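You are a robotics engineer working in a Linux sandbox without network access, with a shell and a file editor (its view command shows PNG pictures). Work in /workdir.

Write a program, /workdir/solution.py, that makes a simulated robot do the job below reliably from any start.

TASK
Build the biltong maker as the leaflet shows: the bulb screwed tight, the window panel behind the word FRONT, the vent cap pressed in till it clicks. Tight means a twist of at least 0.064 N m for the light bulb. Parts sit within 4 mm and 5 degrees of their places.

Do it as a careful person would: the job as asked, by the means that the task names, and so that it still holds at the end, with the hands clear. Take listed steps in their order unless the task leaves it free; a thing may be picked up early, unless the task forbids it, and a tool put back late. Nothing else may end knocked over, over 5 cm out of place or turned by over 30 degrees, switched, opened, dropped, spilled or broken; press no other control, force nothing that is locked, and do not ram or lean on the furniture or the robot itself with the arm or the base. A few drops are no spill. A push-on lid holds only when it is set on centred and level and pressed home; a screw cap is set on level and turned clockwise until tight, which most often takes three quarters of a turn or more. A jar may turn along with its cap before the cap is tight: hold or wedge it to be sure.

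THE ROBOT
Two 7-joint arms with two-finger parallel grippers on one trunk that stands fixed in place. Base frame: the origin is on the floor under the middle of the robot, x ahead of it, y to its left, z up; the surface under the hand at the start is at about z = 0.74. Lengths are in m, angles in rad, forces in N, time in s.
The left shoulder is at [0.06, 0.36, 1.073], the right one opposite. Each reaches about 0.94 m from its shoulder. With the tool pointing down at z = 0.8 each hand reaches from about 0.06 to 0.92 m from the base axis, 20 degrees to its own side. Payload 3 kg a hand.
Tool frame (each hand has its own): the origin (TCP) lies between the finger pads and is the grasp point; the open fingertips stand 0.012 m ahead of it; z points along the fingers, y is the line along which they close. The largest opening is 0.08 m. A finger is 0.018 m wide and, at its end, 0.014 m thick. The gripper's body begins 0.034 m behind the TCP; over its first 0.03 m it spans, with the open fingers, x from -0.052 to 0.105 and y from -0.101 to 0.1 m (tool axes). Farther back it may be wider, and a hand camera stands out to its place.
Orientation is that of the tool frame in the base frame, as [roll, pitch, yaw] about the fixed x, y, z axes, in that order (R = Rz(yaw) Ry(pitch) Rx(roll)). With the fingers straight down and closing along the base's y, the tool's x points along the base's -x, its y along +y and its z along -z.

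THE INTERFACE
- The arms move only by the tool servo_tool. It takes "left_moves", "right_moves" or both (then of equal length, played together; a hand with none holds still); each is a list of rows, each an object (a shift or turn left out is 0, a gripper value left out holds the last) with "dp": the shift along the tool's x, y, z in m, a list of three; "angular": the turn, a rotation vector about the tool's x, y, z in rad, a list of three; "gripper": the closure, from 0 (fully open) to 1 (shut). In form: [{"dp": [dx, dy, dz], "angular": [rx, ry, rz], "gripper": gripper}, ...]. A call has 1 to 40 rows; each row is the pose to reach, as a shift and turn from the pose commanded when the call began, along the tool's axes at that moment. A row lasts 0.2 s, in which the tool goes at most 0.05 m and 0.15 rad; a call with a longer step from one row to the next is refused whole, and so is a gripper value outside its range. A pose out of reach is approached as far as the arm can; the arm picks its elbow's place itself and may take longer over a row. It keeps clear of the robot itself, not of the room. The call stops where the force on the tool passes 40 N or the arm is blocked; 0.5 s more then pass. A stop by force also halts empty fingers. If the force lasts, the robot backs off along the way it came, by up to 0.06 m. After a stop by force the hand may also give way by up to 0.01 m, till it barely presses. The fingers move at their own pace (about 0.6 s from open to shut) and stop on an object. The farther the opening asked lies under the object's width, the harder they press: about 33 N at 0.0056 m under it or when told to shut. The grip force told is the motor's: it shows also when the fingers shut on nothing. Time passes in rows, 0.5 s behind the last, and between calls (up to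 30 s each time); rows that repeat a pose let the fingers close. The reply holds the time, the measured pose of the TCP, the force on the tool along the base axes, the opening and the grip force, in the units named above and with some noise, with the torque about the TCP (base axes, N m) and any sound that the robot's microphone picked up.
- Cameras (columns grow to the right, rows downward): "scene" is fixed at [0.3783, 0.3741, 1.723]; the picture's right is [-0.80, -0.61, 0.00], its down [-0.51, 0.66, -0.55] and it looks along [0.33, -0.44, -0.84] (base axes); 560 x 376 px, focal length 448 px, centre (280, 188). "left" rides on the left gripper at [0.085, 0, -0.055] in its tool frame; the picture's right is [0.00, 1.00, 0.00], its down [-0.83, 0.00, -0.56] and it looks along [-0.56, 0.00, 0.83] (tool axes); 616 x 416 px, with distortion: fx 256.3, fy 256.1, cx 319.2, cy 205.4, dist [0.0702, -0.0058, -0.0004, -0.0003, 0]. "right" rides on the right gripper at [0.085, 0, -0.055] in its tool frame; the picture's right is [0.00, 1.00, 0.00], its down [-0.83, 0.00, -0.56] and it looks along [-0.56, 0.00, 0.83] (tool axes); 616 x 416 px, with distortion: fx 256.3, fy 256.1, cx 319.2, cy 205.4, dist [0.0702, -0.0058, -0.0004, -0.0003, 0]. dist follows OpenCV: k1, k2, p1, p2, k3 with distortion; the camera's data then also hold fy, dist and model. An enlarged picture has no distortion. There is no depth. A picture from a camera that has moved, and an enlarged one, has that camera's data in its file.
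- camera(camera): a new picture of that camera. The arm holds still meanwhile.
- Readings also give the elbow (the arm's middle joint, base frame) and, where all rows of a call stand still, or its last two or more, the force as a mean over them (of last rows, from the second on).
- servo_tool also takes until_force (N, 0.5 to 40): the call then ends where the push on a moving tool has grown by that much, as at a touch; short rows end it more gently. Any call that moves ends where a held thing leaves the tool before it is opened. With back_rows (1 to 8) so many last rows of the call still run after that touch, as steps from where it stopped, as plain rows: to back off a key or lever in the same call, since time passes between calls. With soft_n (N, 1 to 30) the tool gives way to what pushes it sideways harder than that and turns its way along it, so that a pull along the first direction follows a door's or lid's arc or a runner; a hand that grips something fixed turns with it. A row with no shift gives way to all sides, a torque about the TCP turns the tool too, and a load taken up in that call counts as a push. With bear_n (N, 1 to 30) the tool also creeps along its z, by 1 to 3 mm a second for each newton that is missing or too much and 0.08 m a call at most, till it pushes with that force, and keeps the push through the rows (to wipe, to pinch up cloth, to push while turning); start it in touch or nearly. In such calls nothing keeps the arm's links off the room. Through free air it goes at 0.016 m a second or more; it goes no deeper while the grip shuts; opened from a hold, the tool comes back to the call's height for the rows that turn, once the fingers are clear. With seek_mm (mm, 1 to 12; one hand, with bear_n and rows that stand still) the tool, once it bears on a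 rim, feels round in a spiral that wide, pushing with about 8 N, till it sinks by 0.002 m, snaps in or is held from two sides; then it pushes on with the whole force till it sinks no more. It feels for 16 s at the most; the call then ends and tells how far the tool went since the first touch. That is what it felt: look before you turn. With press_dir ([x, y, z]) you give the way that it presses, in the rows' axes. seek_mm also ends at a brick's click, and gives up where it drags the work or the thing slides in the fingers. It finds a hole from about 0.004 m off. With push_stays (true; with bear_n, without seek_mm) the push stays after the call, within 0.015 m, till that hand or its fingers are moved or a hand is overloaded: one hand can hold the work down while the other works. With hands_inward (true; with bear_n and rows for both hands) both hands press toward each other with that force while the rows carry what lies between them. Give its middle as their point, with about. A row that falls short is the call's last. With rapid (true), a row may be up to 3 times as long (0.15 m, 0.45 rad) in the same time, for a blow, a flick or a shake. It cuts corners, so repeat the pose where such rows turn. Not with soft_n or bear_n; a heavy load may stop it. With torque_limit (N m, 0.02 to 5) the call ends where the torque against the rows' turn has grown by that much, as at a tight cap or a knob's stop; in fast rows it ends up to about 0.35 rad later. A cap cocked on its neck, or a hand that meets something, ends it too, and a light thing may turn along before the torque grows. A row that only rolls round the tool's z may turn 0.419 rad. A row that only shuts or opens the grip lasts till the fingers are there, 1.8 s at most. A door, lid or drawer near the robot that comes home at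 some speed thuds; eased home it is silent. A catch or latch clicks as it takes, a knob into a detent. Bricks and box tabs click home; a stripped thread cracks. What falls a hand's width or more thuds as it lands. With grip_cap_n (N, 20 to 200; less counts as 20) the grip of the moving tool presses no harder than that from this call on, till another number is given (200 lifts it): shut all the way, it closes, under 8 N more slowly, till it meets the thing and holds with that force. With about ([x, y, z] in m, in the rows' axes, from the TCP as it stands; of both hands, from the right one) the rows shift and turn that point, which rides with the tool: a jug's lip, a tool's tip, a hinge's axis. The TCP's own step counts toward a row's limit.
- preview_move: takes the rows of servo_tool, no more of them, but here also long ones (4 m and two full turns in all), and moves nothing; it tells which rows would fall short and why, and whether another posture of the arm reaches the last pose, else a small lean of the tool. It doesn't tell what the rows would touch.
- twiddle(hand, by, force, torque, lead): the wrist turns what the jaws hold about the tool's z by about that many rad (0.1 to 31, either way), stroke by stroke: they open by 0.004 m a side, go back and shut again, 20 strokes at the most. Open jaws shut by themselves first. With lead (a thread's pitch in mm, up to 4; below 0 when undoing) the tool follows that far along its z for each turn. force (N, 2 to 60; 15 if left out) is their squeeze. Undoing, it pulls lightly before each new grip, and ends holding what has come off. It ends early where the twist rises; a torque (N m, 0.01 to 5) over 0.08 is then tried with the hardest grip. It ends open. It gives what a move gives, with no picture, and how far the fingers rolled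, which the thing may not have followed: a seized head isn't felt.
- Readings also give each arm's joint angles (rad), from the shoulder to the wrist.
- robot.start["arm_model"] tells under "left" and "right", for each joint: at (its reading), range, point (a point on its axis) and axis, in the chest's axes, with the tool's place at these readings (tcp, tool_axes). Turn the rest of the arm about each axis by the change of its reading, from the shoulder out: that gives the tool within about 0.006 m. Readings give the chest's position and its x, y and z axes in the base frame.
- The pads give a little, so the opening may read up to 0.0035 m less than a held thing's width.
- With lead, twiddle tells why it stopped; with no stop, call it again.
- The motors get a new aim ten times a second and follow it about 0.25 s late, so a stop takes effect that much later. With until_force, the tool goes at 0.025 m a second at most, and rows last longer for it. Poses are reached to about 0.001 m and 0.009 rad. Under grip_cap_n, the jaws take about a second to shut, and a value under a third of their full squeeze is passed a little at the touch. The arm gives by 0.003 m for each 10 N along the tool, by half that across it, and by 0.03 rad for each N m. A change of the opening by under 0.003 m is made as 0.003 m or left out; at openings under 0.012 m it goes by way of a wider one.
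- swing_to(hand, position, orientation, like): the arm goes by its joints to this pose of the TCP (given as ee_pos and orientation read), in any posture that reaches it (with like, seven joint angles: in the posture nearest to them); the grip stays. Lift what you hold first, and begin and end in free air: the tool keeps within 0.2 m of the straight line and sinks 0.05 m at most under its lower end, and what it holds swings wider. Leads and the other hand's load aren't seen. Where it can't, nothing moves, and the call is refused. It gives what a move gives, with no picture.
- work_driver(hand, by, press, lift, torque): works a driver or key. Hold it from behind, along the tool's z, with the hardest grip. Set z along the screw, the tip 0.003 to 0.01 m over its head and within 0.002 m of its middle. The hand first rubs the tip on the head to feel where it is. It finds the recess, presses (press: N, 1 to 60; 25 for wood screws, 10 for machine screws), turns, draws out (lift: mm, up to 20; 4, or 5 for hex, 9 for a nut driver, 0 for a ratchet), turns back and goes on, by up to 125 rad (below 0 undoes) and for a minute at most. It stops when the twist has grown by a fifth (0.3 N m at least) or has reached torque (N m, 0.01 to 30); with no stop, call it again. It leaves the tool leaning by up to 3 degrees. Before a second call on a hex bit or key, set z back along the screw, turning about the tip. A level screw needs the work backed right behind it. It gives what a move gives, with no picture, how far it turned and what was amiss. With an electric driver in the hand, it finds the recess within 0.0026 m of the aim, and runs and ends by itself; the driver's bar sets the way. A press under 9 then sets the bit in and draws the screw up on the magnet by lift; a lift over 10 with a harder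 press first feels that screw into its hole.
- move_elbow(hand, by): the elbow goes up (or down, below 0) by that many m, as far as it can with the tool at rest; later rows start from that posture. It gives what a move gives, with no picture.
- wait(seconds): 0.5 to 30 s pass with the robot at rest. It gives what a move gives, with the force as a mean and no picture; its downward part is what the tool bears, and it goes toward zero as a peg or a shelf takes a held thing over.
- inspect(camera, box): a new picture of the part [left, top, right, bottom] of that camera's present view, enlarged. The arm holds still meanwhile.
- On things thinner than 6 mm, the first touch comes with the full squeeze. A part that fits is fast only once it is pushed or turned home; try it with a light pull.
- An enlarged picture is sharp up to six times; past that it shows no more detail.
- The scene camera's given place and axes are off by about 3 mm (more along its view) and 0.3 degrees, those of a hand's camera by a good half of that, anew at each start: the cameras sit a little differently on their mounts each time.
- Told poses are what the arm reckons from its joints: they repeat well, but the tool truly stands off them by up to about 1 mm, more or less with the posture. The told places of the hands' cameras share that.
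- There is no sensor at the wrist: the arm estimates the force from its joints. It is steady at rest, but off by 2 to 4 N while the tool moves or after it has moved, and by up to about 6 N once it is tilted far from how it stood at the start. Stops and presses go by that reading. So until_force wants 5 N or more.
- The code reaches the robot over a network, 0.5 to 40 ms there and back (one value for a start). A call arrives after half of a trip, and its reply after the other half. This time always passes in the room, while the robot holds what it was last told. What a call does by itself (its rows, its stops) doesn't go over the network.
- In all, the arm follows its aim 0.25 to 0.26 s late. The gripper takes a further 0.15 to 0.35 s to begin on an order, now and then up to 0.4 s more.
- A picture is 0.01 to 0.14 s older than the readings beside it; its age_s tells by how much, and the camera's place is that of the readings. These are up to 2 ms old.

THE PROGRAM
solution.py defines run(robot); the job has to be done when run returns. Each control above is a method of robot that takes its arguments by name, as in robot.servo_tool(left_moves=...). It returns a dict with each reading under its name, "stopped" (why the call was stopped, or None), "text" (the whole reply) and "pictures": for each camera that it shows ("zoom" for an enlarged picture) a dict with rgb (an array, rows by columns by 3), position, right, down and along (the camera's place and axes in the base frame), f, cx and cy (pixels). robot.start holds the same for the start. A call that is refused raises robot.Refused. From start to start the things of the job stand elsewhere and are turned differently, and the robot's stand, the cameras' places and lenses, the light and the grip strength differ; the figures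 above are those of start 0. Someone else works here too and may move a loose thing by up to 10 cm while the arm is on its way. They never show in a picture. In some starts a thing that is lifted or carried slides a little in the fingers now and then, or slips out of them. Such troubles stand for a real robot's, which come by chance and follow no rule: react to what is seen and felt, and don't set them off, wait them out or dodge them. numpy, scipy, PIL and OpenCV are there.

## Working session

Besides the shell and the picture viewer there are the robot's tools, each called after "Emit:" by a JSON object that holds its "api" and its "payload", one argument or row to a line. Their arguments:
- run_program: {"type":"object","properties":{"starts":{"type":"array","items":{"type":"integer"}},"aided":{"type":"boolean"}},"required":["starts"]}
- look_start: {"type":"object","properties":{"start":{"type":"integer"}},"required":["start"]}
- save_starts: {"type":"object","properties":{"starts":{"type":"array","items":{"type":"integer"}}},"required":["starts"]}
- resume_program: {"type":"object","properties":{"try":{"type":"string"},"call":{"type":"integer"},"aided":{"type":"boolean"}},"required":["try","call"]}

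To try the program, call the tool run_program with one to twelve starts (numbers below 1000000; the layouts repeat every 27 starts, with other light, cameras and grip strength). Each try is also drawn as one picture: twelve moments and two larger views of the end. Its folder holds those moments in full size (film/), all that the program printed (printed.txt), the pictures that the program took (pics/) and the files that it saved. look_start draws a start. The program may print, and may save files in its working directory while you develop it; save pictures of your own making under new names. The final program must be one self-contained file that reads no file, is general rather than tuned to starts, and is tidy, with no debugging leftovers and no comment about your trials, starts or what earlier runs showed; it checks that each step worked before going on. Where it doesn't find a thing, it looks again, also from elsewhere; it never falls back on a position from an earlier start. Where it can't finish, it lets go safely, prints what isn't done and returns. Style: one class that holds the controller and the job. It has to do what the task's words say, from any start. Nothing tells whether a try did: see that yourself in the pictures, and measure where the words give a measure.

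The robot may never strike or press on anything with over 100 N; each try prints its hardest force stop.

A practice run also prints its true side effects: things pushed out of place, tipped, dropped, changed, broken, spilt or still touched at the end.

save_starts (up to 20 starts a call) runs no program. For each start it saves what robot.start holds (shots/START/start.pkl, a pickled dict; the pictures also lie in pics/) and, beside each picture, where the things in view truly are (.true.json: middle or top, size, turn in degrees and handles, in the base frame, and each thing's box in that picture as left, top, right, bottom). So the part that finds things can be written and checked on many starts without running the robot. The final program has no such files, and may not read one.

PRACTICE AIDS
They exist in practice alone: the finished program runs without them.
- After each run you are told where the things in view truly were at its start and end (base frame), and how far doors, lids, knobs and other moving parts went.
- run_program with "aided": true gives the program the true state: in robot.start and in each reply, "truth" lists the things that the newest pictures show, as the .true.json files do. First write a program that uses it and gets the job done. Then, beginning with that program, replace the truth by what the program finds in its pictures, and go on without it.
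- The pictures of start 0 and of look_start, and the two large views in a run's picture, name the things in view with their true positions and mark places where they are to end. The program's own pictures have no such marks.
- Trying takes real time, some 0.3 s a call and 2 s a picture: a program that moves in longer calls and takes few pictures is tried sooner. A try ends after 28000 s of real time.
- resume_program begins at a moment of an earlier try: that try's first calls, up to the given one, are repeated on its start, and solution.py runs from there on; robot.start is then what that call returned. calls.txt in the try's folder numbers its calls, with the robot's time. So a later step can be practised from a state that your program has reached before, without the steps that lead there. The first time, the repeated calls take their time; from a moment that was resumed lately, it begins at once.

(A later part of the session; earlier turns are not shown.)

```bash
cd /workdir && cat src/50_handle.py src/60_job.py src/70_steps.py src/90_run.py
```

```text
    # Handling

    def strain(self, hand, poses, width, things):
        """A cost for how near the worst tool pose along the first axis comes to the limits."""
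        things = things + self.arm_at(OTHER[hand], tool(PARK[OTHER[hand]]))
        spare, body, tip = self.margins(hand, poses.reshape(-1, 4, 4), width, things)
        cost = shortfall(spare, 0.04) + shortfall(body, 0.012) + shortfall(tip, 0.003)
        return cost.reshape(poses.shape[:-2]).max(0)

    def passing_costs(self, kind, giver):
        """For each meeting place and each two grips, the cost of passing a panel to the other hand."""
        how = HANDLING[kind]
        if id(how) not in self.passes:
            costs = []
            for poses in np.array(MEETINGS)[:, None] @ how.grips:
                limbs = self.limbs("right", poses)
                gaps = np.array([np.min([clearance(places, boxes, self.arm_at("left", pose))
                                         for places, boxes in limbs], 0) for pose in poses])
                left, right = (shortfall(arm_links(hand, self.shoulders[hand], poses)[0], 0.04)
                               for hand in HANDS)
                costs.append(left[:, None] + right + shortfall(gaps - 0.005, 0.02))
            self.passes[id(how)] = np.array(costs)
        costs = self.passes[id(how)]
        return HANDOVER + how.costs + (costs if giver == "left" else costs.transpose(0, 2, 1))

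    def plan(self, item, way, things):
        """The best way to get a part through the poses of the way, the last one being its seat.

        It gives the cost, the hand and grip that take the part, the hand and grip that place it,
        and the spin with which it goes into the seat.
        """
        how = HANDLING[item.kind]
        grips = how.grips
        palm = clearance(item.pose @ grips, hand_boxes(how.opening)[:5], [item])
        costs = how.costs + shortfall(palm, 0.008)
        taken = np.concatenate([[item.pose @ grips @ shift(z=-STANDOFF), item.pose @ grips],
                                lifting(item)[:, None] @ grips])
        placed = np.array(way)[:, None, None] @ how.spins[:, None] @ grips
        placed = np.concatenate([placed, placed[-1:] @ shift(z=-RETREAT / 2)])
        take = {hand: self.strain(hand, taken, how.opening, things) for hand in HANDS}
        if self.hand_with(item):
            take = {hand: np.full(len(grips), np.inf) for hand in HANDS}
            take[self.hand_with(item)][np.abs(grips - item.pivot).sum((1, 2)).argmin()] = 0
        place = {hand: self.strain(hand, placed, how.opening, things) for hand in HANDS}
        plans = []
        for giver, taker in (*zip(HANDS, HANDS), *OTHER.items()):
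            if giver == taker:
                link = np.where(np.eye(len(grips)), 0, np.inf)[None]
            elif item.kind in PANELS and min(plan.cost for plan in plans) > HANDOVER:
                link = self.passing_costs(item.kind, giver)
            else:
                break
            total = (costs + take[giver])[:, None] + link + place[taker].min(0)
            meeting, first, second = np.unravel_index(total.argmin(), total.shape)
            plans.append(SimpleNamespace(
                cost=total.min(), giver=giver, first=grips[first], meeting=MEETINGS[meeting], hand=taker,
                grip=grips[second], spin=how.spins[place[taker][:, second].argmin()]))
        return min(plans, key=lambda plan: plan.cost)

    def grasp(self, hand, item, grip, sigma):
        """Goes to the part, looks where exactly it is, and shuts the fingers on it."""
        how = HANDLING[item.kind]
        onward = [] if self.held[OTHER[hand]] else lifting(item) @ grip
        self.travel(hand, item.pose @ grip @ shift(z=-STANDOFF), item.pose @ grip, *onward)
        near = item.shape.skin[np.linalg.norm(item.shape.skin - grip[:3, 3], axis=1) < 0.3]
        if not self.refit([self.look(hand, apply(item.pose, near))], (item, sigma)):
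            raise RuntimeError(f"the {item.kind} is not where it was seen")
        self.set_width(hand, how.opening)
        goal = item.pose @ grip
        self.move(hand, goal @ shift(z=-0.035), step=0.012)
        if self.move(hand, goal, step=0.005, until_force=10):
            self.call("servo_tool", **{hand + "_moves": [{"gripper": 1}] * 3}, grip_cap_n=how.force)
        if self.now["stopped"] or abs(self.width(hand) - how.width + 0.001) > 0.004:
            self.release(hand, how.opening)
            raise RuntimeError(f"the fingers didn't get round the {item.kind}")
        if not self.hand_with(item):
            item.home = item.pose
        item.gripped, item.pivot = self.width(hand), grip.copy()
        self.held = {hand: item, OTHER[hand]: None}

    def release(self, hand, opening):
        """Opens the fingers and draws them back."""
        self.forget_hold(hand)
        self.set_width(hand, opening)
        self.move(hand, self.pose(hand) @ shift(z=-RETREAT), step=0.012)

    def fetch(self, item, entry, path):
        """Takes a part in by the poses of the entry, so that it can go on along the path."""
        plan = self.plan(item, entry + path, self.others(item))
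        if plan.cost >= FORBIDDEN:
            raise RuntimeError(f"there is no way to get the {item.kind} to its place")
        if not self.hand_with(item):
            self.grasp(plan.giver, item, plan.first, STANDING if item.kind in PANELS else ROUGHLY)
            for pose, step in zip(lifting(item), (0.006, 0.016)):
                self.move(plan.giver, pose @ item.pivot, step=step)
        if plan.hand != plan.giver:
            self.travel(plan.giver, plan.meeting @ item.pivot, plan.meeting @ item.pivot)
            self.grasp(plan.hand, item, plan.grip, SLID)
            self.release(plan.giver, HANDLING[item.kind].opening + 0.02)
        course = np.array(entry + path[-1:]) @ plan.spin @ item.pivot
        self.travel(plan.hand, *course, course[-1] @ shift(z=-RETREAT))
        self.move(plan.hand, *course[:-1], step=0.012)
        return plan.hand, plan.spin

    def sight(self, hand, anchors, directions):
        """Looks at the held part and at what it goes into, with both cameras, and fits them."""
        item, side = self.held[hand], SIDE[hand]
        parts = [item, *(anchor for anchor, _ in anchors)]
        distance = 0.2 + np.ptp(item.shape.skin[:, 2]) * 0.6
        views = [self.look(hand)]
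        views += [self.observe(OTHER[hand], skin_of(item), side * azimuth, elevation, distance,
                               skin_of(*parts)) for azimuth, elevation in directions]
        self.refit(views, (item, HELD), *anchors)
        slid = thing(item.kind, item.pose)
        slid.pivot = item.pivot
        fit(views, [(slid, SLID)], self.others(item), self.mounts)
        if slid.quality > item.quality + 0.08:
            item.pose, item.pivot = slid.pose, inverse(slid.pose) @ self.pose(hand)
            self.refit(views, (item, HELD), *anchors)
        if min(item.quality, max(anchor.quality for anchor, _ in anchors)) < FOUND:
            raise RuntimeError(f"the {item.kind} or its seat is not where it should be")

    def insert(self, hand, poses):
        """Takes the held part through the poses till it bears, and tells whether it is then down."""
        item = self.held[hand]
        goals = [pose @ item.pivot for pose in poses]
        self.move(hand, goals[0], step=0.008)
        self.move(hand, *goals[1:], shift(z=-0.003) @ goals[-1], step=0.004, until_force=6)
        return self.pose(hand)[2, 3] - goals[-1][2, 3] < 0.003

    def install(self, item, entry, path, anchors, directions, across):
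        """Fetches a part and sets it into its seat; gives the hand, which still holds it.

        path gives the poses into the seat for a grip; the part is seen from the directions, as
        azimuths toward the holding hand and elevations, at the entry's last pose. Where it doesn't
        go down, it is seen anew and tried a little to either side, across.
        """
        hand, spin = self.fetch(item, entry, path(np.eye(4)))
        for nudge in (0, 1, -1, 2, -2):
            self.sight(hand, anchors, directions)
            poses = path(spin @ item.pivot)
            aside = shift(*poses[-1][:3, :3] @ np.multiply(across, nudge))
            if self.insert(hand, [aside @ pose @ spin for pose in poses]):
                return hand
            rise = shift(z=poses[0][2, 3] - item.pose[2, 3])
            self.move(hand, rise @ self.pose(hand), entry[-1] @ spin @ item.pivot, step=0.006)
        raise RuntimeError(f"the {item.kind} doesn't go into its seat")

    def confirm(self, hand, item, seat, anchors):
        """Lets go of a part that is set down, and checks that it has settled in its seat."""
        self.release(hand, HANDLING[item.kind].opening)
        parts = [item, *(anchor for anchor, _ in anchors)]
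        views = [self.look(eye, skin_of(*parts)) for eye in HANDS]
        if not self.seated(item, seat, anchors, views):
            views += self.look_round(item, [(30, 50), (-30, 50)])
            if not self.seated(item, seat, anchors, views):
                raise RuntimeError(f"the {item.kind} has not settled in its seat")

    def seated(self, item, seat, anchors, views):
        """Whether the views show a part in its seat; if so, it counts as built in from now on."""
        self.refit(views, (item, SET_DOWN), *anchors)
        found = inverse(self.base.pose) @ item.pose
        seat = min(seat @ HANDLING[item.kind].spins, key=lambda pose: np.abs(pose - found).sum())
        middle = item.shape.skin.mean(0)
        off = np.linalg.norm(apply(found, middle) - apply(seat, middle))
        axes = [2] if item.shape.period == 0 else [1] if item.kind == "rod" else [0, 2]
        askew = angle_between(found[:3, axes].T, seat[:3, axes].T).max()
        if item.quality > FOUND and off < SEATED_SHIFT and askew < SEATED_TURN:
            item.seat = seat
        return item.seat is not None

    def put_back(self, hand):
        """Sets the held part down where it was taken from, or on what it meets above that place."""
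        item = self.held[hand]
        way = np.array([*lifting(thing(item.kind, item.home))[::-1], item.home]) @ item.pivot
        self.travel(hand, *way)
        self.move(hand, *way[1:], step=0.005, until_force=6)
        self.release(hand, HANDLING[item.kind].opening)

    def set_down(self, hand):
        """Lowers the held part till it bears on whatever is below, and lets go."""
        item = self.held[hand]
        self.move(hand, shift(z=TABLE - skin_of(item)[:, 2].min()) @ self.pose(hand), step=0.005, until_force=6)
        self.release(hand, HANDLING[item.kind].opening)

    # The job

    def on_base(self, item, points=(0, 0, 0)):
        """Points of a thing, in the base's frame."""
        return apply(inverse(self.base.pose) @ item.pose, points)

    def anchors(self, *kinds):
        """The base and the panels of these kinds that stand in it, with how far they may be off."""
        panels = [(panel, LEANING) for panel in self.all_of(*kinds) if panel.seat is not None]
        return [(self.base, NEARLY), *panels]

    def screw_bulb(self, bulb):
        seat = shift(z=SOCKET_TOP - 0.019)

        def over(height):
            return self.base.pose @ shift(z=SOCKET_TOP + height)

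        def path(_):
            return [over(0.004), over(-0.01)]

        hand = self.install(bulb, [over(0.09), over(0.012)], path, self.anchors(),
                            [(25, 25), (-25, 35)], (0.002, 0, 0))
        self.forget_hold(hand)
        tight = any("torque" in (self.call("twiddle", hand=hand, by=25, torque=0.18, lead=2.8)["stopped"] or "")
                    for _ in range(4))
        bulb.pose = self.base.pose @ seat
        self.confirm(hand, bulb, seat, self.anchors())
        if not tight:
            bulb.seat = None
            raise RuntimeError("the bulb has not come tight")

    def lay_pan(self, pan):
        seat = shift(z=UPRIGHT_TOP)

        def path(grip):
            place, edge = self.base.pose @ seat, (0.05 * np.sign(grip[0, 3]), 0, 0)
            return [*edge_first(place, edge, 7, PEG_TOP - UPRIGHT_TOP, 0.004, 0.0013), place]

        entry = [self.base.pose @ shift(z=PEG_TOP + 0.025)]
        hand = self.install(pan, entry, path, self.anchors(), [(30, 25), (90, 35)], (0.0015, 0, 0))
        self.confirm(hand, pan, seat, self.anchors())

    def stand_wide(self, panel):
        end = 1 if panel.kind == "back" else -1
        lean = 15 * (end * self.base.pose[0, 0] > 0)
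        seat = wide_seat(end)

        def place(out=0.0, up=0.0, inward=0.0):
            return self.base.pose @ seat @ shift(0, out, up) @ turn("x", inward)

        def path(grip):
            edge = (WIDE_HALF * np.sign(grip[0, 3]), 0, 0)
            return [*edge_first(place(), edge, 2, BASE_TOP - GROOVE_FLOOR, 0.003, 0.001),
                    place(0, 0.005), place(0.0016, 0.003, 0.5), place(0.0016, 0, 0.5)]

        entry = [place(0.025, 0.145, lean), place(0.012, 0.085, lean / 2), place(0.004, 0.042)]
        hand = self.install(panel, entry, path, self.anchors(), [(45, 25), (90, 30)], (0, 0.001, 0))
        self.move(hand, shift(*place()[:3, 1] * 0.002) @ self.pose(hand), step=0.002)
        self.confirm(hand, panel, seat, self.anchors())

    def stand_gauze(self, panel, end):
        seat = gauze_seat(end)

        def place(along=0.0, out=0.0, up=0.0):
            return self.base.pose @ seat @ shift(along, -out, up)

        def path(grip):
            lead, up = np.sign(grip[0, 3]), BASE_TOP - GROOVE_FLOOR + 0.005
            corner = (lead * GAUZE_HALF, PANEL_HALF, 0)
            stops = [(-0.003, 0.016, 6, 9), (-0.003, 0, 6, 9), (0.0015, 0, 6, 9), (0.0015, 0, 0, 9), (0, 0, 0, 0)]
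            poses = [place(lead * along, out, up) @ about(corner, turn("z", lead * yaw) @ turn("x", lean))
                     for along, out, yaw, lean in stops]
            return [*poses, *edge_first(place(), (lead * GAUZE_HALF, 0, 0), 0.3, up - 0.005, 0, 0)[1:2],
                    place(0, 0, 0.005), place(0, -0.0012, 0.003), place(0, -0.0012)]

        entry = [place(0, 0.045, 0.045) @ turn("x", 5)]
        anchors = self.anchors("back", "window")
        hand = self.install(panel, entry, path, anchors, [(60, 50), (0, 25)], (0, 0.001, 0))
        self.confirm(hand, panel, seat, anchors)

    def taking_cost(self, rod, things):
        return self.plan(rod, [shift(z=0.06) @ rod.pose], things).cost

    def hanging_cost(self, rod, things, base_pose):
        """What it would cost to take this rod from among these things once the panels stand."""
        return self.plan(rod, [base_pose @ rod_seat(0)], things + [walls(base_pose)]).cost

    def clear_base(self):
        """Draws the base back if a rod lies so close by it that the fingers can't get round that."""
        rods = self.all_of("rod")
        if max(self.taking_cost(rod, self.others(*rods)) for rod in rods) >= FORBIDDEN:
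            self.drag_base(self.base_place(self.base_start[:3, 3] + (0.025, 0, 0), self.others(self.base)))

    def work_place(self):
        """Where the base is to stand: where it is, unless that is hard to reach."""
        if self.base.pose[0, 3] < EASY_REACH + 0.01:
            return self.base.pose
        return self.base_place((EASY_REACH, *self.base.pose[1:3, 3]), self.others(self.base, *self.all_of("rod")))

    def make_room(self, rod):
        """Lays a rod aside if the hand couldn't get at it once the panels stand."""
        rods, goal = self.rods_by_distance(), self.work_place()
        taken_before = rods[:[other is rod for other in rods].index(True) + 1]
        if self.hand_with(rod) or self.hanging_cost(rod, self.others(self.base, *taken_before), goal) > 1.2:
            self.lay_aside(rod, self.free_place(rod, goal))

    def draw_base_near(self):
        if np.linalg.norm(self.work_place() - self.base.pose) > 0.005:
            self.drag_base(self.work_place())

    def rods_by_distance(self):
        """The loose rods, the farthest from the base first."""
        rods = [rod for rod in self.all_of("rod") if rod.seat is None]
        return sorted(rods, key=lambda rod: -np.linalg.norm(self.on_base(rod)))

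    def base_place(self, wish, things):
        """The free place nearest to the wish to which the base may be moved from its first one."""
        steps = np.array([step for step in product(np.arange(-0.04, 0.041, 0.002), repeat=2)
                          if np.hypot(*step) < BASE_PLAY])
        places = np.array([shift(*step) @ self.base_start for step in steps])
        gaps = clearance(places, box(0.085, 0.125, (0.001, BASE_TOP))[None], things)
        away = np.linalg.norm((places[:, :3, 3] - wish), axis=1)
        return places[(away + 0.01 * shortfall(gaps - 0.002, 0.002)).argmin()]

    def drag_base(self, goal):
        plan = self.plan(self.base, [goal], self.others(self.base))
        self.grasp(plan.hand, self.base, plan.grip, NEARLY)
        self.move(plan.hand, goal @ plan.grip, step=0.003, until_force=15)
        self.release(plan.hand, HANDLING["base"].opening + 0.01)
        middle = apply(self.base.pose, [(0, 0, BASE_TOP)])
        views = [self.observe(plan.hand, middle, azimuth, 60, 0.3, skin_of(self.base)) for azimuth in (30, -30)]
        if not self.refit(views, (self.base, ROUGHLY)):
            raise RuntimeError("the base is not where it was put")

    def free_place(self, rod, base_pose):
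        """A nearby spot of bare table to which a rod can be taken, and from which it can be hung."""
        xs, ys = (np.arange(low, high, 0.02) for low, high in WORKSPACE)
        places = np.array([shift(x, y, TABLE + ROD_RADIUS) @ turn("z", yaw)
                           for x, y, yaw in product(xs, ys, (0, 90))])
        room, things = box(0.04, ROD_HALF + 0.03, ROD_RADIUS), self.others(rod)
        spots = np.array([apply(place, box_skin(room, 0.02))[:, :2] for place in places])
        bare = plan_view(self.views, "table", TABLE, spots).mean(1) > 0.93
        places = places[bare & (clearance(places, room[None], things) > 0)]
        grips = np.array([tool((0, 0, 0.02), yaw) for yaw in (90, -90)])[:, None]
        around, over = things + [walls(base_pose)], base_pose @ shift(z=BOX_TOP)
        costs = np.min([self.strain(hand, (places @ grips)[None], OPEN, around)
                        + self.strain(hand, (over @ grips)[None], OPEN, []).min()
                        for hand in HANDS], axis=(0, 1))
        costs += np.linalg.norm(places[:, :3, 3] - rod.pose[:3, 3], axis=1)
        for place in places[np.argsort(costs)[:90:3]]:
            if (self.hanging_cost(thing("rod", place), things, base_pose) < 1.5
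                    and self.plan(rod, [place], things).cost < FORBIDDEN):
                return place
        raise RuntimeError("there is no way to get a rod from beside the base")

    def lay_aside(self, rod, place):
        hand, spin = self.fetch(rod, [shift(z=0.03) @ place], [place])
        self.insert(hand, [shift(z=height) @ place @ spin for height in (0.012, 0.003)])
        self.release(hand, HANDLING["rod"].opening + 0.004)
        rod.pose = place

    def hang_rod(self, rod, notch):
        seat = rod_seat(notch)

        def path(grip):
            faces = [self.on_base(panel, (0, PANEL_HALF, PANEL_HEIGHT))[1] for panel in self.all_of("gauze")]
            place, play = self.base.pose @ seat @ shift(y=np.mean(faces)), np.ptp(faces) / 2 - ROD_HALF
            edge = (0, ROD_HALF * (1 if grip[1, 2] > 0 else -1), 0)
            poses = edge_first(place, edge, 6, PANEL_HEIGHT - NOTCH_FLOOR, 0.005 - play, 0.002 + abs(play))
            return [*poses, place @ shift(z=0.012), place]

        entry = [self.base.pose @ seat @ shift(z=0.05)]
        hand = self.install(rod, entry, path, self.anchors("gauze"), [(0, 30)], (0.001, 0, 0))
        self.confirm(hand, rod, seat, self.anchors("gauze"))

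    def put_lid(self, lid):
        seat = shift(z=BOX_TOP - LID_RIM)

        def path(_):
            faces = [(0, y, PANEL_HEIGHT) for y in (-PANEL_HALF, PANEL_HALF)]
            tops = np.vstack([self.on_base(panel, faces) for panel in self.all_of(*PANELS)])[:, :2]
            lead = np.where(tops.max(0) + tops.min(0) > 0, 1, -1)
            near, far = (tops * lead).max(0) - LID_INNER, (tops * lead).min(0) + LID_INNER
            dipped = about((*lead * LID_INNER, LID_RIM), turn("y", 4 * lead[0]) @ turn("x", -2.5 * lead[1]))
            wide, snug = lead * (near + 0.005), lead * (np.minimum(near, far) - (0.003, 0.0015))
            stops = [(wide, 0.014), (wide, 0.004), (snug, 0.004), ((0, 0), 0.003), ((0, 0), 0)]
            poses = [self.base.pose @ seat @ shift(*place, up) for place, up in stops]
            return [*(pose @ dipped for pose in poses[:3]), *poses[2:]]

        entry = [self.base.pose @ shift(z=BOX_TOP + 0.04)]
        hand = self.install(lid, entry, path, self.anchors(*PANELS), [(60, 5), (0, 10)], (0.001, 0.001, 0))
        self.confirm(hand, lid, seat, self.anchors(*PANELS))

    def press_cap(self, cap):
        lid = self.all_of("lid")[0]
        lid_seat, collar = lid.seat, shift(z=COLLAR_TOP)

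        def path(_):
            return [lid.pose @ collar @ shift(z=height) for height in (0.004, -0.004)]

        def clicked():
            return any("snap" in sound or "click" in sound for sound in self.sounds)

        entry, anchors = [lid.pose @ collar @ shift(z=0.012)], [(self.base, NEARLY), (lid, LEANING)]
        self.sounds = []
        hand = self.install(cap, entry, path, anchors, [(75, 15), (0, 15)], (0.0015, 0, 0))
        self.call("servo_tool", **{hand + "_moves": [{}] * 15}, bear_n=28)
        if not clicked():
            self.release(hand, HANDLING["cap"].opening)
            self.set_width(hand, 0)
            top = apply(lid.pose @ collar, (0, 0, CAP_TOP + FINGERTIP))
            fingers = tool(top, tool_angles(hand, self.pose(hand))[3])
            self.move(hand, shift(z=0.01) @ fingers, step=0.01)
            self.move(hand, shift(z=-CAP_SPIGOT) @ fingers, step=0.004, until_force=6)
            self.call("servo_tool", **{hand + "_moves": [{}] * 15}, bear_n=30)
            self.move(hand, shift(z=0.01) @ self.pose(hand), step=0.005)
        self.confirm(hand, cap, lid_seat @ collar @ shift(z=-CAP_SPIGOT), anchors)
        if not clicked():
            cap.seat = None
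            raise RuntimeError("the cap has not clicked")

    def loose(self, kind):
        return next(item for item in self.all_of(kind) if item.seat is None)

    def steps(self):
        """The steps of the job in the leaflet's order, each with the part that it moves."""
        yield self.survey, None
        yield self.clear_base, None
        for rod in self.rods_by_distance():
            yield self.make_room, rod
        yield self.draw_base_near, None
        yield self.screw_bulb, self.loose("bulb")
        yield self.lay_pan, self.loose("pan")
        for kind in ("back", "window"):
            yield self.stand_wide, self.loose(kind)
        for end in (-1, 1):
            yield partial(self.stand_gauze, end=end), self.loose("gauze")
        for notch in (1, -1, 0):
            yield partial(self.hang_rod, notch=notch), self.rods_by_distance()[0]
        yield self.put_lid, self.loose("lid")
        yield self.press_cap, self.loose("cap")

    def succeeds(self, action, *arguments):
        try:
            action(*arguments)
        except (RuntimeError, self.robot.Refused) as trouble:
            print(f"Trouble: {trouble}.")
            return False
        return True

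    def attempt(self, step, part):
        """Does a step, looking the table over anew after each mishap; tells whether it got done."""
        for count in range(ATTEMPTS):
            if count and step != self.survey and not self.succeeds(self.find_again, part):
                continue
            if self.succeeds(step, *([part] if part else [])):
                return True
        return False

    def build(self):
        self.rise()
        all(self.attempt(step, part) for step, part in self.steps())
        self.finish()

    def finish(self):
        """Lets go of whatever is still held, takes the hands away and tells how the job stands."""
        for hand in HANDS:
            if self.held[hand] and not self.succeeds(self.put_back, hand) and self.held[hand]:
                self.succeeds(self.set_down, hand)
        for hand in HANDS:
            self.succeeds(self.park, hand)
        left = [kind for kind, count in PARTS.items()
                if sum(item.seat is not None for item in self.all_of(kind)) < count]
        print(f"Not done: {', '.join(left)}." if left else "The biltong maker is built.")


def run(robot):
    Builder(robot).build()
```

```bash
cd /workdir && cat dbg.py e10.py e12.py build.sh lg.sh lf.sh ed.py
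```

```text
# ---- development only ----
import pickle, os, time, traceback
import builtins, sys
_file = open('log.txt', 'w', buffering=1)
_truth = open('truth.txt', 'w', buffering=1) if _file is not sys.stdout else sys.stdout
def print(*a, **k): builtins.print(*a, file=_file)
def say(*a): builtins.print(*a); print(*a)
def oops():
    print(traceback.format_exc()); builtins.print(traceback.format_exc().strip().split('\n')[-1])
np.set_printoptions(suppress=True, linewidth=200)
_log = {'n': 0, 'pics': 0}
def show(it):
    e = Rotation.from_matrix(it.pose[:3, :3]).as_euler('ZYX', degrees=True)
    return f"{it.kind} {np.round(it.pose[:3,3],4)} ypr {np.round(e,2)} q {it.quality:.2f}"
def mm(T):
    v = untwist(T); return f"{np.round(v[:3]*1e3,1)}mm {np.round(np.degrees(v[3:]),2)}deg"
def overlay(view, items, others):
    im = np.clip(view.light - 8, 0, 255).astype('u1'); eye = view.camera[:3, 3]
    for k, it in enumerate(items):
        lines = apply(it.pose, lines_of(it, eye))
        if not len(lines): continue
        hid = hidden(eye, lines.mean(1), [*items, *others, *view.hands]) | (apply(inverse(view.camera), lines.mean(1))[:, 2] < 0.03)
        a = lines[:, 0] * .7 + lines[:, 1] * .3; b = lines[:, 0] * .3 + lines[:, 1] * .7
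        for p, q in zip(project(view, a)[~hid], project(view, b)[~hid]):
            f = lambda x: tuple(np.clip(np.round(x * 16), -1e6, 1e6).astype(int).tolist())
            cv2.line(im, f(p), f(q), [(255,0,0),(0,255,0),(255,0,255),(255,255,0),(0,255,255)][k % 5], 1, cv2.LINE_AA, 4)
    return im
def slim(it):
    return dict(kind=it.kind, pose=it.pose.copy(), pivot=getattr(it, 'pivot', None), seat=getattr(it, 'seat', None), boxes=it.shape.boxes if it.kind == 'obstacle' else None)
def fat(d):
    if d['kind'] == 'obstacle': return obstacle(d['pose'], *d['boxes'])
    it = thing(d['kind'], d['pose'].copy()); it.pivot = d['pivot'].copy(); it.seat = d.get('seat'); return it
_Builder = Builder
class Builder(_Builder):
    def call(self, name, **a):
        self.calls = getattr(self, 'calls', 0) + 1; widths = {h: self.width(h) for h in HANDS if self.held[h]}
        try: r = super().call(name, **a)
        except RuntimeError: print(f'   [{self.calls}] {name} LOST', self.now['stopped'], self.now['text'].count('heard'), self.sounds[-1:]); raise
        for h, w in widths.items():
            if abs(self.width(h) - w) > 0.0004: print(f'   [{self.calls}] {name} WIDTH {h} {w} -> {self.width(h)}')
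        extra = [l for l in r['text'].split('\n') if l.strip() and not l.startswith(('t:', 'hardest', 'stops so', 'left_', 'right_', 'chest', 'left joints', 'right joints', 'stopped in'))]
        if name != 'inspect' and (r['stopped'] or extra):
            h = a.get('hand') or ('left' if 'left_moves' in a else 'right')
            print(f'   [{self.calls}] {name} {h}: STOP={str(r["stopped"])[:75]} F={r[h+"_contact_force"]} w={r[h+"_width"]}', extra)
        if name == 'inspect': self.note_truth(r)
        return r
    def look(self, hand, points=None):
        v = super().look(hand, points); _log['pics'] += 1; v.n = _log['pics']; v.truth = self.now.get('truth'); return v
    def go(self, hand, goal, things):
        t = time.process_time(); super().go(hand, goal, things)
        print(f'  [{self.calls}] t={self.now["t"]:.0f} go {hand} {np.round(tool_angles(hand, goal), 2)} elbow y {self.now[hand+"_elbow"][1]:.2f} sw {57*linkage(self.models[hand], np.array(self.now[hand + "_joint angles"]))[2][3,2]:.0f} cpu {time.process_time()-t:.1f}')
    def route(self, hand, goal, things):
        r = super().route(hand, goal, things)
        if r[1] > 0: print('   route lack', hand, round(r[1], 4), np.round(tool_angles(hand, self.pose(hand)), 2), '->', np.round(tool_angles(hand, goal), 2))
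        return r
    def refit(self, views, *loose, **k):
        _log['n'] += 1; n = _log['n']; items = [i for i, _ in loose]; before = [i.pose.copy() for i in items]
        os.makedirs('fits', exist_ok=True)
        pickle.dump(dict(views=[{**{a: b for a, b in vars(v).items() if a not in ('light', 'free', 'hands')}, 'hands': [slim(h) for h in v.hands]} for v in views],
                         loose=[(slim(i), s) for i, s in loose], fixed=[slim(o) for o in self.others(*items)], mounts=dict(self.mounts)), open(f'fits/{n:03d}.pkl', 'wb'))
        ok = super().refit(views, *loose, **k)
        for i, b in zip(items, before): print(f'  [{self.calls}] fit{n} {show(i)} moved {mm(inverse(b) @ i.pose)}')
        ims = [overlay(v, items, self.others(*items)) for v in views[-3:]]; h = min(i.shape[0] for i in ims)
        cv2.imwrite(f'fits/{n:03d}.jpg', np.hstack([i[:h] for i in ims])[..., ::-1], [1, 88])
        return ok
    def dump(self, name='state.pkl'):
        pickle.dump(dict(things=[{**slim(t), 'extra': {k: v for k, v in vars(t).items() if k not in ('shape', 'pose', 'pivot', 'kind')}} for t in self.things], room=[slim(t) for t in self.room], mounts=self.mounts,
                         start={k: v for k, v in self.now.items() if k != 'pictures'}, calls=self.calls, base_start=self.base_start, views=getattr(self,'views',[]) if name in ('s0.pkl','s1.pkl') else [], lenses=self.lenses,
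                         held={h: next((k for k, t in enumerate(self.things) if t is i), None) for h, i in self.held.items()}), open(name, 'wb'))
    def load(self, name):
        d = pickle.load(open(name, 'rb')); self.things = [fat(t) for t in d['things']]; self.room = [fat(t) for t in d['room']]; self.mounts = d['mounts']
        for t, e in zip(self.things, d['things']): vars(t).update(e['extra'])
        self.base = self.all_of('base')[0]; self.calls = d['calls']; self.views = d.get('views', []); self.base_start = d.get('base_start', self.base.pose)
        self.held = {h: None if k is None else self.things[k] for h, k in d.get('held', dict.fromkeys(HANDS)).items()}
    def plan(self, item, way, things):
        t = time.process_time(); p = super().plan(item, way, things)
        g = lambda G: np.round(np.r_[G[:3, 3] * 1e3, tool_angles('right', G)[3:]]).astype(int).tolist()
        print(f'PLAN {item.kind} cost {p.cost:.2f} {p.giver} {g(p.first)}' + (f' -> {p.hand} {g(p.grip)}' if p.hand != p.giver else ''), 'spin', round(heading(p.spin)), f'cpu {time.process_time()-t:.1f}')
        return p
    def insert(self, hand, poses):
        r = super().insert(hand, poses); print(f'  [{self.calls}] insert -> {r}', mm(inverse(poses[-1]) @ self.held[hand].pose)); return r
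    def seated(self, item, seat, anchors, views):
        ok = super().seated(item, seat, anchors, views); found = inverse(self.base.pose) @ item.pose
        seat = min(seat @ HANDLING[item.kind].spins, key=lambda pose: np.abs(pose - found).sum())
        print('CONFIRM', item.kind, ok, mm(inverse(seat) @ found), f'q {item.quality:.2f}'); return ok
    def succeeds(self, action, *a):
        try: action(*a)
        except (RuntimeError, self.robot.Refused) as e:
            say(f'TROUBLE [{self.calls}]', e); print(''.join(traceback.format_tb(e.__traceback__)[1:-1])); self.troubles = getattr(self, 'troubles', 0) + 1
            self.dump(f'fail{self.troubles}.pkl'); return False
        return True
    def follow_up(self, item, views):
        before = item.pose; ok = super().follow_up(item, views)
        if not ok or item.pose is not before: print('  follow_up', ok, show(item), 'moved', mm(inverse(before) @ item.pose))
        return ok
    def note_truth(self, r):
        known = self.__dict__.setdefault('truth', [])
        for t in r.get('truth', []):
            if not any(u['name'] == t['name'] and np.linalg.norm(np.subtract(u['centre'], t['centre'])) < 0.002 and abs((u['tilt'] or 0) - (t['tilt'] or 0)) < 2 for u in known):
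                known.append(t); builtins.print(f'[{self.calls}]', t['name'], t['centre'], 'yaw', t['yaw'], 'tilt', t['tilt'], file=_truth)
    def mark(self, name):
        self.dump(name + '.pkl'); print(f'==== {name} call {self.calls} t={self.now["t"]:.0f}')
NAMES = 'survey clear room0 room1 room2 near bulb pan back window g0 g1 r0 r1 r2 lid cap'.split()
def job(b, first=0, last=99):
    "the steps from first on"
    try:
        if first: b.loose = lambda kind: None; b.rods_by_distance = lambda: [None] * 3
        steps = b.steps()
        for k in range(first): next(steps)
        if first: del b.loose, b.rods_by_distance
        for k, (step, part) in enumerate(steps, first):
            if k > last: return
            if not b.attempt(step, part): say('FAILED', NAMES[k]); break
            b.mark('s%d' % k); print('====', NAMES[k])
        b.finish(); say('not seated:', [t.kind for t in b.things if t.seat is None and t.kind in PARTS], f'calls {b.calls} t {b.now["t"]:.0f}')
    except Exception: oops(); b.dump('crash.pkl')
def resume(robot, path):
    d = pickle.load(open(path, 'rb')); first = pickle.load(open('/workdir/shots/0/start.pkl', 'rb'))
    class R:
        start = {**d['start'], **robot.start, 'pictures': d.get('lenses', first['pictures'])}
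        def __getattr__(s, k): return getattr(robot, k)
    b = Builder(R()); b.load(path); return b
def run(robot):
    b=Builder(robot); b.rise(); job(b)
RUN,K='028_start27',10
def run(robot):
    job(resume(robot,f'/workdir/runs/{RUN}/s{K}.pkl'),K+1)
#!/bin/bash
# ./build.sh [experiment.py]  -> solution.py ; also lib.py (without run) for offline tests
cd /workdir
cat $(ls src/[0-8]*.py) > lib.py
if [ -n "$1" ]; then cat lib.py dbg.py "$1" > solution.py; else cat lib.py src/90_run.py > solution.py; fi
python3 -m py_compile solution.py
#!/bin/bash
# short view of a log: lg.sh run [from-pattern]
grep -v "^    \|^  File\| fit[0-9]* " /workdir/runs/$1/log.txt | sed 's/  */ /g; s/\[ /[/g' | cut -c1-${W:-170} | awk -v p="${2:-.}" '$0~p{f=1} f'
#!/bin/bash
# lf.sh RUN from to : log between two call numbers, with truth
( sed 's/  */ /g; s/\[ /[/g; s/ \]/]/g' /workdir/runs/$1/log.txt | grep "^ \[\|^PLAN\|^CONF\|^TROU" | grep -v " go " | awk -F'[][]' '/^ \[/{n=$2} {print n+0"\t"$0}'; awk -F'[][]' '{print $2-0.5"\t  TRUE"$0}' /workdir/runs/$1/truth.txt ) | sort -s -n -k1,1 | awk -F'\t' -v a=$2 -v b=$3 '$1>=a&&$1<=b{print $2}' | sed 's/stopped in row/row/; s/the force on the tool changed by as much as//; s/ moved.*//' | cut -c1-${W:-130}
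def sub(p,*pairs):
    p='/workdir/'+p;s=open(p).read()
    for a,b in pairs:
        assert a in s,(p,a)
        s=s.replace(a,b)
    open(p,'w').write(s)
def cut(p,a,b,new):
    "replace from the start of a up to the start of b (None: the end)"
    p='/workdir/'+p;s=open(p).read();i=s.index(a);j=len(s) if b is None else s.index(b,i+1)
    open(p,'w').write(s[:i]+new+s[j:])
```

View /workdir/start0/pics/000_scene.png

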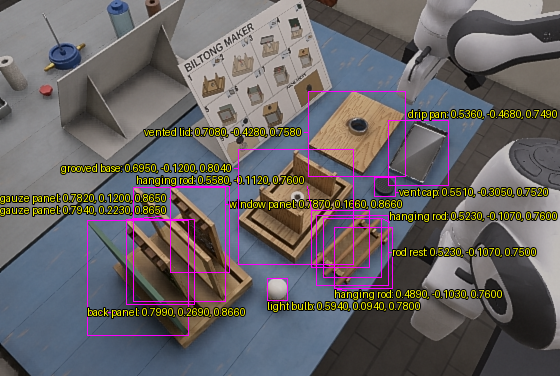

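```bash
cd /workdir && for r in runs/031_start*; do echo "$r"; grep "insert ->\|^==== [a-z]*[0-9]*$" $r/log.txt | sed 's/  */ /g' | awk '/insert -> False/{s=s" | "$0} /^====/{ if(s!="") print "   "$2, s; s=""} END{if(s!="") print "   last", s}' | cut -c1-330; done
```

```text
runs/031_start54
   bulb  |  [72] insert -> False [-0.3 0. 3.5]mm [ 0.02 0.06 -0.05]deg |  [80] insert -> False [ 0.5 -0.3 5.2]mm [-0.21 -0.19 -0.01]deg
   back  |  [138] insert -> False [ 3.5 0.4 29.1]mm [-0.38 -2.3 0.45]deg |  [146] insert -> False [ 2.8 -1.6 28.5]mm [-0.71 -2.05 -0.02]deg
   window  |  [177] insert -> False [ 0.4 0.1 18.4]mm [ 0.21 -0.28 0.29]deg
   g1  |  [249] insert -> False [ 0.7 -2.5 22.7]mm [-0.4 -0.09 -0.08]deg
runs/031_start55
runs/031_start56
runs/031_start57
   pan  |  [84] insert -> False [ 0.7 0.2 11.2]mm [-0.1 6.8 -0.22]deg
runs/031_start58
   r0  |  [264] insert -> False [ 0.4 -0.2 4. ]mm [ 0.07 0.02 -0.2 ]deg |  [270] insert -> False [ 0.4 -0.5 5.1]mm [-0.63 -0.02 -0.23]deg
   lid  |  [376] insert -> False [-0.1 -1.5 4. ]mm [-1.09 -0.01 0.19]deg |  [384] insert -> False [ 4.2 -4.3 6.9]mm [-0.64 -0.42 -0.14]deg
runs/031_start59
   pan  |  [86] insert -> False [-0.1 0.1 11.1]mm [ 0.09 6.89 -0.16]deg |  [94] insert -> False [0.6 0.1 5.3]mm [0.64 0.73 0.01]deg
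   g1  |  [204] insert -> False [ 0.8 -0.7 24.3]mm [ 0.05 -0.13 0.03]deg
   last  |  [275] insert -> False [-0.6 0.1 6.8]mm [-0.12 0.24 -0.04]deg |  [281] insert -> False [0.8 0.2 3.5]mm [-0.57 -0.41 -0.3 ]deg |  [287] insert -> False [-0.1 -0.2 8.6]mm [-0.23 0.06 -0.34]deg |  [395] insert -> False [-1.1 0.4 8.2]mm [ 0.01 -0.11 0.02]deg
runs/031_start60
   g0  |  [189] insert -> False [-0.5 2. 25.6]mm [ 0.76 -0.04 0.09]deg
runs/031_start61
   last  |  [291] insert -> False [-0.8 -5. 26.2]mm [-0.29 -0.07 0.66]deg |  [299] insert -> False [ -2.6 -20. 31.2]mm [7.76 0.56 5.8 ]deg
```

```bash
cd /workdir && cat off.py w/sim.py w/all.sh w/a5.py; ls runs | tail -20; df -h /workdir | tail -1
```

```text
"offline helpers: a Builder on a kinematic fake robot"
import sys,pickle,os,glob
sys.path.insert(0,'/workdir')
src=open('/workdir/lib.py').read()+open('/workdir/dbg.py').read().replace("open('log.txt', 'w', buffering=1)","sys.stdout")
exec(compile(src,'sol','exec'),globals())
class Fake:
    Refused=ValueError
    def __init__(s,start):
        s.start=dict(start);s.now=dict(start);s.now['text']='';s.now['stopped']=None;s.paths=[]
    def T(s,h): return shift(*s.now[h+'_ee_pos'])@turn('xyz',np.degrees(s.now[h+'_orientation']))
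    def put(s,h,T):
        s.now[h+'_ee_pos']=T[:3,3].tolist();s.now[h+'_orientation']=Rotation.from_matrix(T[:3,:3]).as_euler('xyz').tolist()
    def servo_tool(s,left_moves=None,right_moves=None,**k):
        for h,rows in(('left',left_moves),('right',right_moves)):
            if not rows: continue
            assert len(rows)<=40
            A=s.T(h);prev=np.eye(4)
            for r in rows:
                D=twist(np.r_[r.get('dp',[0,0,0]),r.get('angular',[0,0,0])]);e=untwist(inverse(prev)@D);prev=D
                assert np.linalg.norm(e[:3])<=0.05 and np.linalg.norm(e[3:])<=0.15,e
                if 'gripper' in r: s.now[h+'_width']=0.08*(1-r['gripper'])
            s.put(h,A@D);s.now['t']+=0.2*len(rows)+0.5
        return dict(s.now)
def offline(path):
    d=pickle.load(open(path,'rb'));st=dict(d['start']);st['pictures']=pickle.load(open('/workdir/shots/0/start.pkl','rb'))['pictures']
    b=Builder(Fake(st));b.load(path);return b
def last(s): return sorted(glob.glob(f'/workdir/runs/*_start{s}'))[-1]
"runs the real steps on a kinematic robot with perfect vision"
from dry import world,plan_view
from off import *
import off,time
off.plan_view=plan_view
off.fit=lambda *a,**k:None
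_B=Builder.__mro__[1]
class Sim(_B):
    log=False
    def __init__(s,robot):
        super().__init__(robot);s.now['stopped']=None;s.calls=0;s.notes=[];s.swings=0;s.worst={};s.step=''
    def say(s,*a):
        if s.log: builtins.print('   ',*a)
    def watch(s,h,postures):
        things=s.others(s.held[h])+s.room+s.arm(OTHER[h])
        g=min(clearance(p,b,things).min() for p,b in links_at(h,s.models[h],postures))
        if g<s.worst.get(s.step,(1,))[0]:
            names=[t.kind for t in s.others(s.held[h])]+['table','room','stand','HAND','WRIST','ARM']
            L=links_at(h,s.models[h],postures);c=min((clearance(p,b,[t]).min(),n,ln) for t,n in zip(things,names) for (p,b),ln in zip(L,('wrist','arm')))
            who=sys._getframe(4).f_code.co_name
            s.worst[s.step]=(g,f'{h[0]}.{c[2]}-{c[1]}@{who}',s.calls)
            if g<0: s.say('TIGHT',round(g*1e3),s.worst[s.step][1],np.round(tool_angles(h,linkage(s.models[h],postures[-1])[0]),2),np.round(tool_angles(OTHER[h],s.pose(OTHER[h])),2))
    def call(s,name,**a):
        s.calls+=1;n=s.now=dict(s.now);n['stopped']=None;s.sounds.append('heard: snap')
        if name=='servo_tool':
            for h in HANDS:
                rows=a.get(h+'_moves')
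                if not rows: continue
                A=s.pose(h);P=[A];prev=np.eye(4)
                assert len(rows)<=40
                for r in rows:
                    D=twist(np.r_[r.get('dp',[0,0,0]),r.get('angular',[0,0,0])]);e=untwist(inverse(prev)@D);prev=D
                    assert np.linalg.norm(e[:3])<=0.05 and np.linalg.norm(e[3:])<=0.15,e
                    P.append(A@D)
                    if 'gripper' in r: n[h+'_width']=max(0.08*(1-r['gripper']),s.target if r['gripper']==1 else 0)
                m=s.models[h];Q=joints_along(m,s.joints(h),np.array(P))[0];s.watch(h,Q)
                T=linkage(m,Q[-1])[0]@inverse(linkage(m,Q[0])[0])@A
                err=untwist(inverse(P[-1])@T)
                if np.linalg.norm(err[:3])<.003 and np.linalg.norm(err[3:])<.02: T=P[-1]
                else: s.notes.append(f'short {s.step} {h} {mm(inverse(P[-1])@T)}')
                n[h+'_joint angles']=Q[-1].tolist();n[h+'_ee_pos']=T[:3,3].tolist();n[h+'_orientation']=Rotation.from_matrix(T[:3,:3]).as_euler('xyz').tolist()
                n['t']+=.2*len(rows)+.5
        elif name=='swing_to':
            h=a['hand'];s.swings+=1;s.watch(h,[np.array(a['like'])]);n[h+'_joint angles']=a['like'];n['t']+=1.5;s.say('swing',h,round(swivel_of(s.models[h],s.joints(h))))
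        elif name=='twiddle': n['stopped']='the twist at the wrist rose to the torque asked for'
        for h,i in s.held.items():
            if i: i.pose=s.pose(h)@inverse(i.pivot)
        return n
    def look(s,*a,**k): s.calls+=1
    def refit(s,views,*loose,**k):
        for i,_ in loose: i.quality=.6;i.spread=np.zeros(6)
        return True
    def grasp(s,hand,item,grip,*a,**k):
        s.target=HANDLING[item.kind].width-.001;return super().grasp(hand,item,grip,*a,**k)
    def go(s,hand,goal,things):
        s.say('go',hand,np.round(tool_angles(hand,s.pose(hand)),2),'->',np.round(tool_angles(hand,goal),2));t=time.process_time()
        super().go(hand,goal,things);sw=swivel_of(s.models[hand],s.joints(hand));s.say('   sw',round(sw),np.round(s.joints(hand),2),'cpu',round(time.process_time()-t,1))
    def best_swing(s,hand,path,*a):
        r=super().best_swing(hand,path,*a)
        if r[0]>.003: s.say('  best_swing',hand,len(path),np.round(r[:2],3),np.round(s.joints(hand),2),'miss',round(joints_along(s.models[hand],r[2][-1],path)[1],3),np.round(tool_angles(hand,path[-1]),2))
        return r
    def route(s,hand,goal,things):
        r=super().route(hand,goal,things)
        if r[1]>0:
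            path=s.path_to(hand,*r[0]);m=s.margins(hand,path,s.width(hand),things,s.held[hand])
            s.say('  route lack',round(r[1],3),np.round(r[0][1:-1],2).tolist(),*[np.round(v[::3]*1e3).astype(int) for v in m])
        return r
    def vantage(s,*a,**k):
        r=super().vantage(*a,**k);s.say('vantage cost',round(r[1],2));return r
    def plan(s,*a,**k):
        p=super().plan(*a,**k);g=lambda G:np.round(np.r_[G[:3,3]*1e3,tool_angles('right',G)[3:]]).astype(int).tolist();s.say('PLAN',a[0].kind,round(p.cost,2),p.giver,g(p.first),p.hand,g(p.grip));return p
    def confirm(s,hand,item,seat,*a,**k):
        item.pose=shift(z=(s.base.pose@seat)[2,3]-item.pose[2,3])@item.pose
        P=item.pose;s.release(hand,HANDLING[item.kind].opening);item.pose=P
        found=inverse(s.base.pose)@item.pose
        item.seat=min(seat@HANDLING[item.kind].spins,key=lambda p:np.abs(p-found).sum());item.pose=s.base.pose@item.seat
off.print=lambda *a,**k:None
def sim(s,log=(),stop=99):
    t=time.process_time();b=world(s,Sim);res='ok'
    b.rise()
    for k,(f,part) in enumerate(b.steps()):
        if k==0: continue
        if k>stop: break
        b.step=NAMES[k];b.log=k in log
        try: f(*([part] if part else []))
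        except RuntimeError as e: res=f'FAIL {k} {NAMES[k]} {e}';break
    else:
        b.step='park'
        try:
            for h in HANDS: b.park(h)
        except RuntimeError as e: res=f'FAIL park {e}'
    tight={k:f'{g*1e3:.0f} {h}' for k,(g,h,c) in b.worst.items() if g<0.002}
    builtins.print(f'{s:2d}',np.round(b.base.pose[:2,3],3),res,'calls',b.calls,'swings',b.swings,f't {b.now["t"]:.0f} cpu {time.process_time()-t:.0f}',tight,b.notes[:3],flush=True)
    return b
if __name__=='__main__':
    a=sys.argv[1:]
    if '-' in a: sim(int(a[0]),list(map(int,a[2:])))
    else:
        for s in map(int,a): sim(s)
#!/bin/bash
export OMP_NUM_THREADS=1 OPENBLAS_NUM_THREADS=1
echo ${@:-$(seq 0 26)} | tr ' ' '\n' | xargs -P2 -n1 python3 ${SIM:-sim.py} > all.txt 2>&1
sort -n all.txt | cut -c1-${W:-260}
"the survey's search on logged overview pictures, against the truth"
from data import *
from multiprocessing import Pool
NM={'base':'grooved base','lid':'vented lid','holder':'panel holder','pan':'drip pan','rest':'rod rest','rod':'hanging rod','bulb':'light bulb','cap':'vent cap'}
def one(name):
    r=Run(name);V,L,F,M=r.fit(1);V=V[6:];b=offline(r.dir+'/s0.pkl');b.things=[];b.mounts=M;out=name
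    for v in V: v.camera=v.tool@v.lens
    for kind in ("base", "lid", "holder", "pan", "rest", "rod", "rod", "rod", "bulb", "cap"):
        it=b.search(V,kind,b.things)
        if not it: out+=f' {kind} NONE';continue
        b.things.append(it);T=[t for t in r.truth if t[1]==NM[kind] and t[0]<20]
        e=min(np.linalg.norm(t[2][:2]-it.pose[:2,3]) for t in T);out+=f' {kind} {e*1e3:.0f}/{it.quality:.2f}'
        if kind=='holder': b.things+=b.in_slots(it,'window')
    return out
if __name__=='__main__':
    for o in Pool(2).map(one,sys.argv[1:] or RUNS): P(o)
021_start27
022_start27
022_start30
023_start30
024_start27
025_start27
026_start27
027_start27
028_start27
029_start27
030_start27
030_start40
031_start54
031_start55
031_start56
031_start57
031_start58
031_start59
031_start60
031_start61
/dev/vda        252G  2.9G   79G   4% /
```

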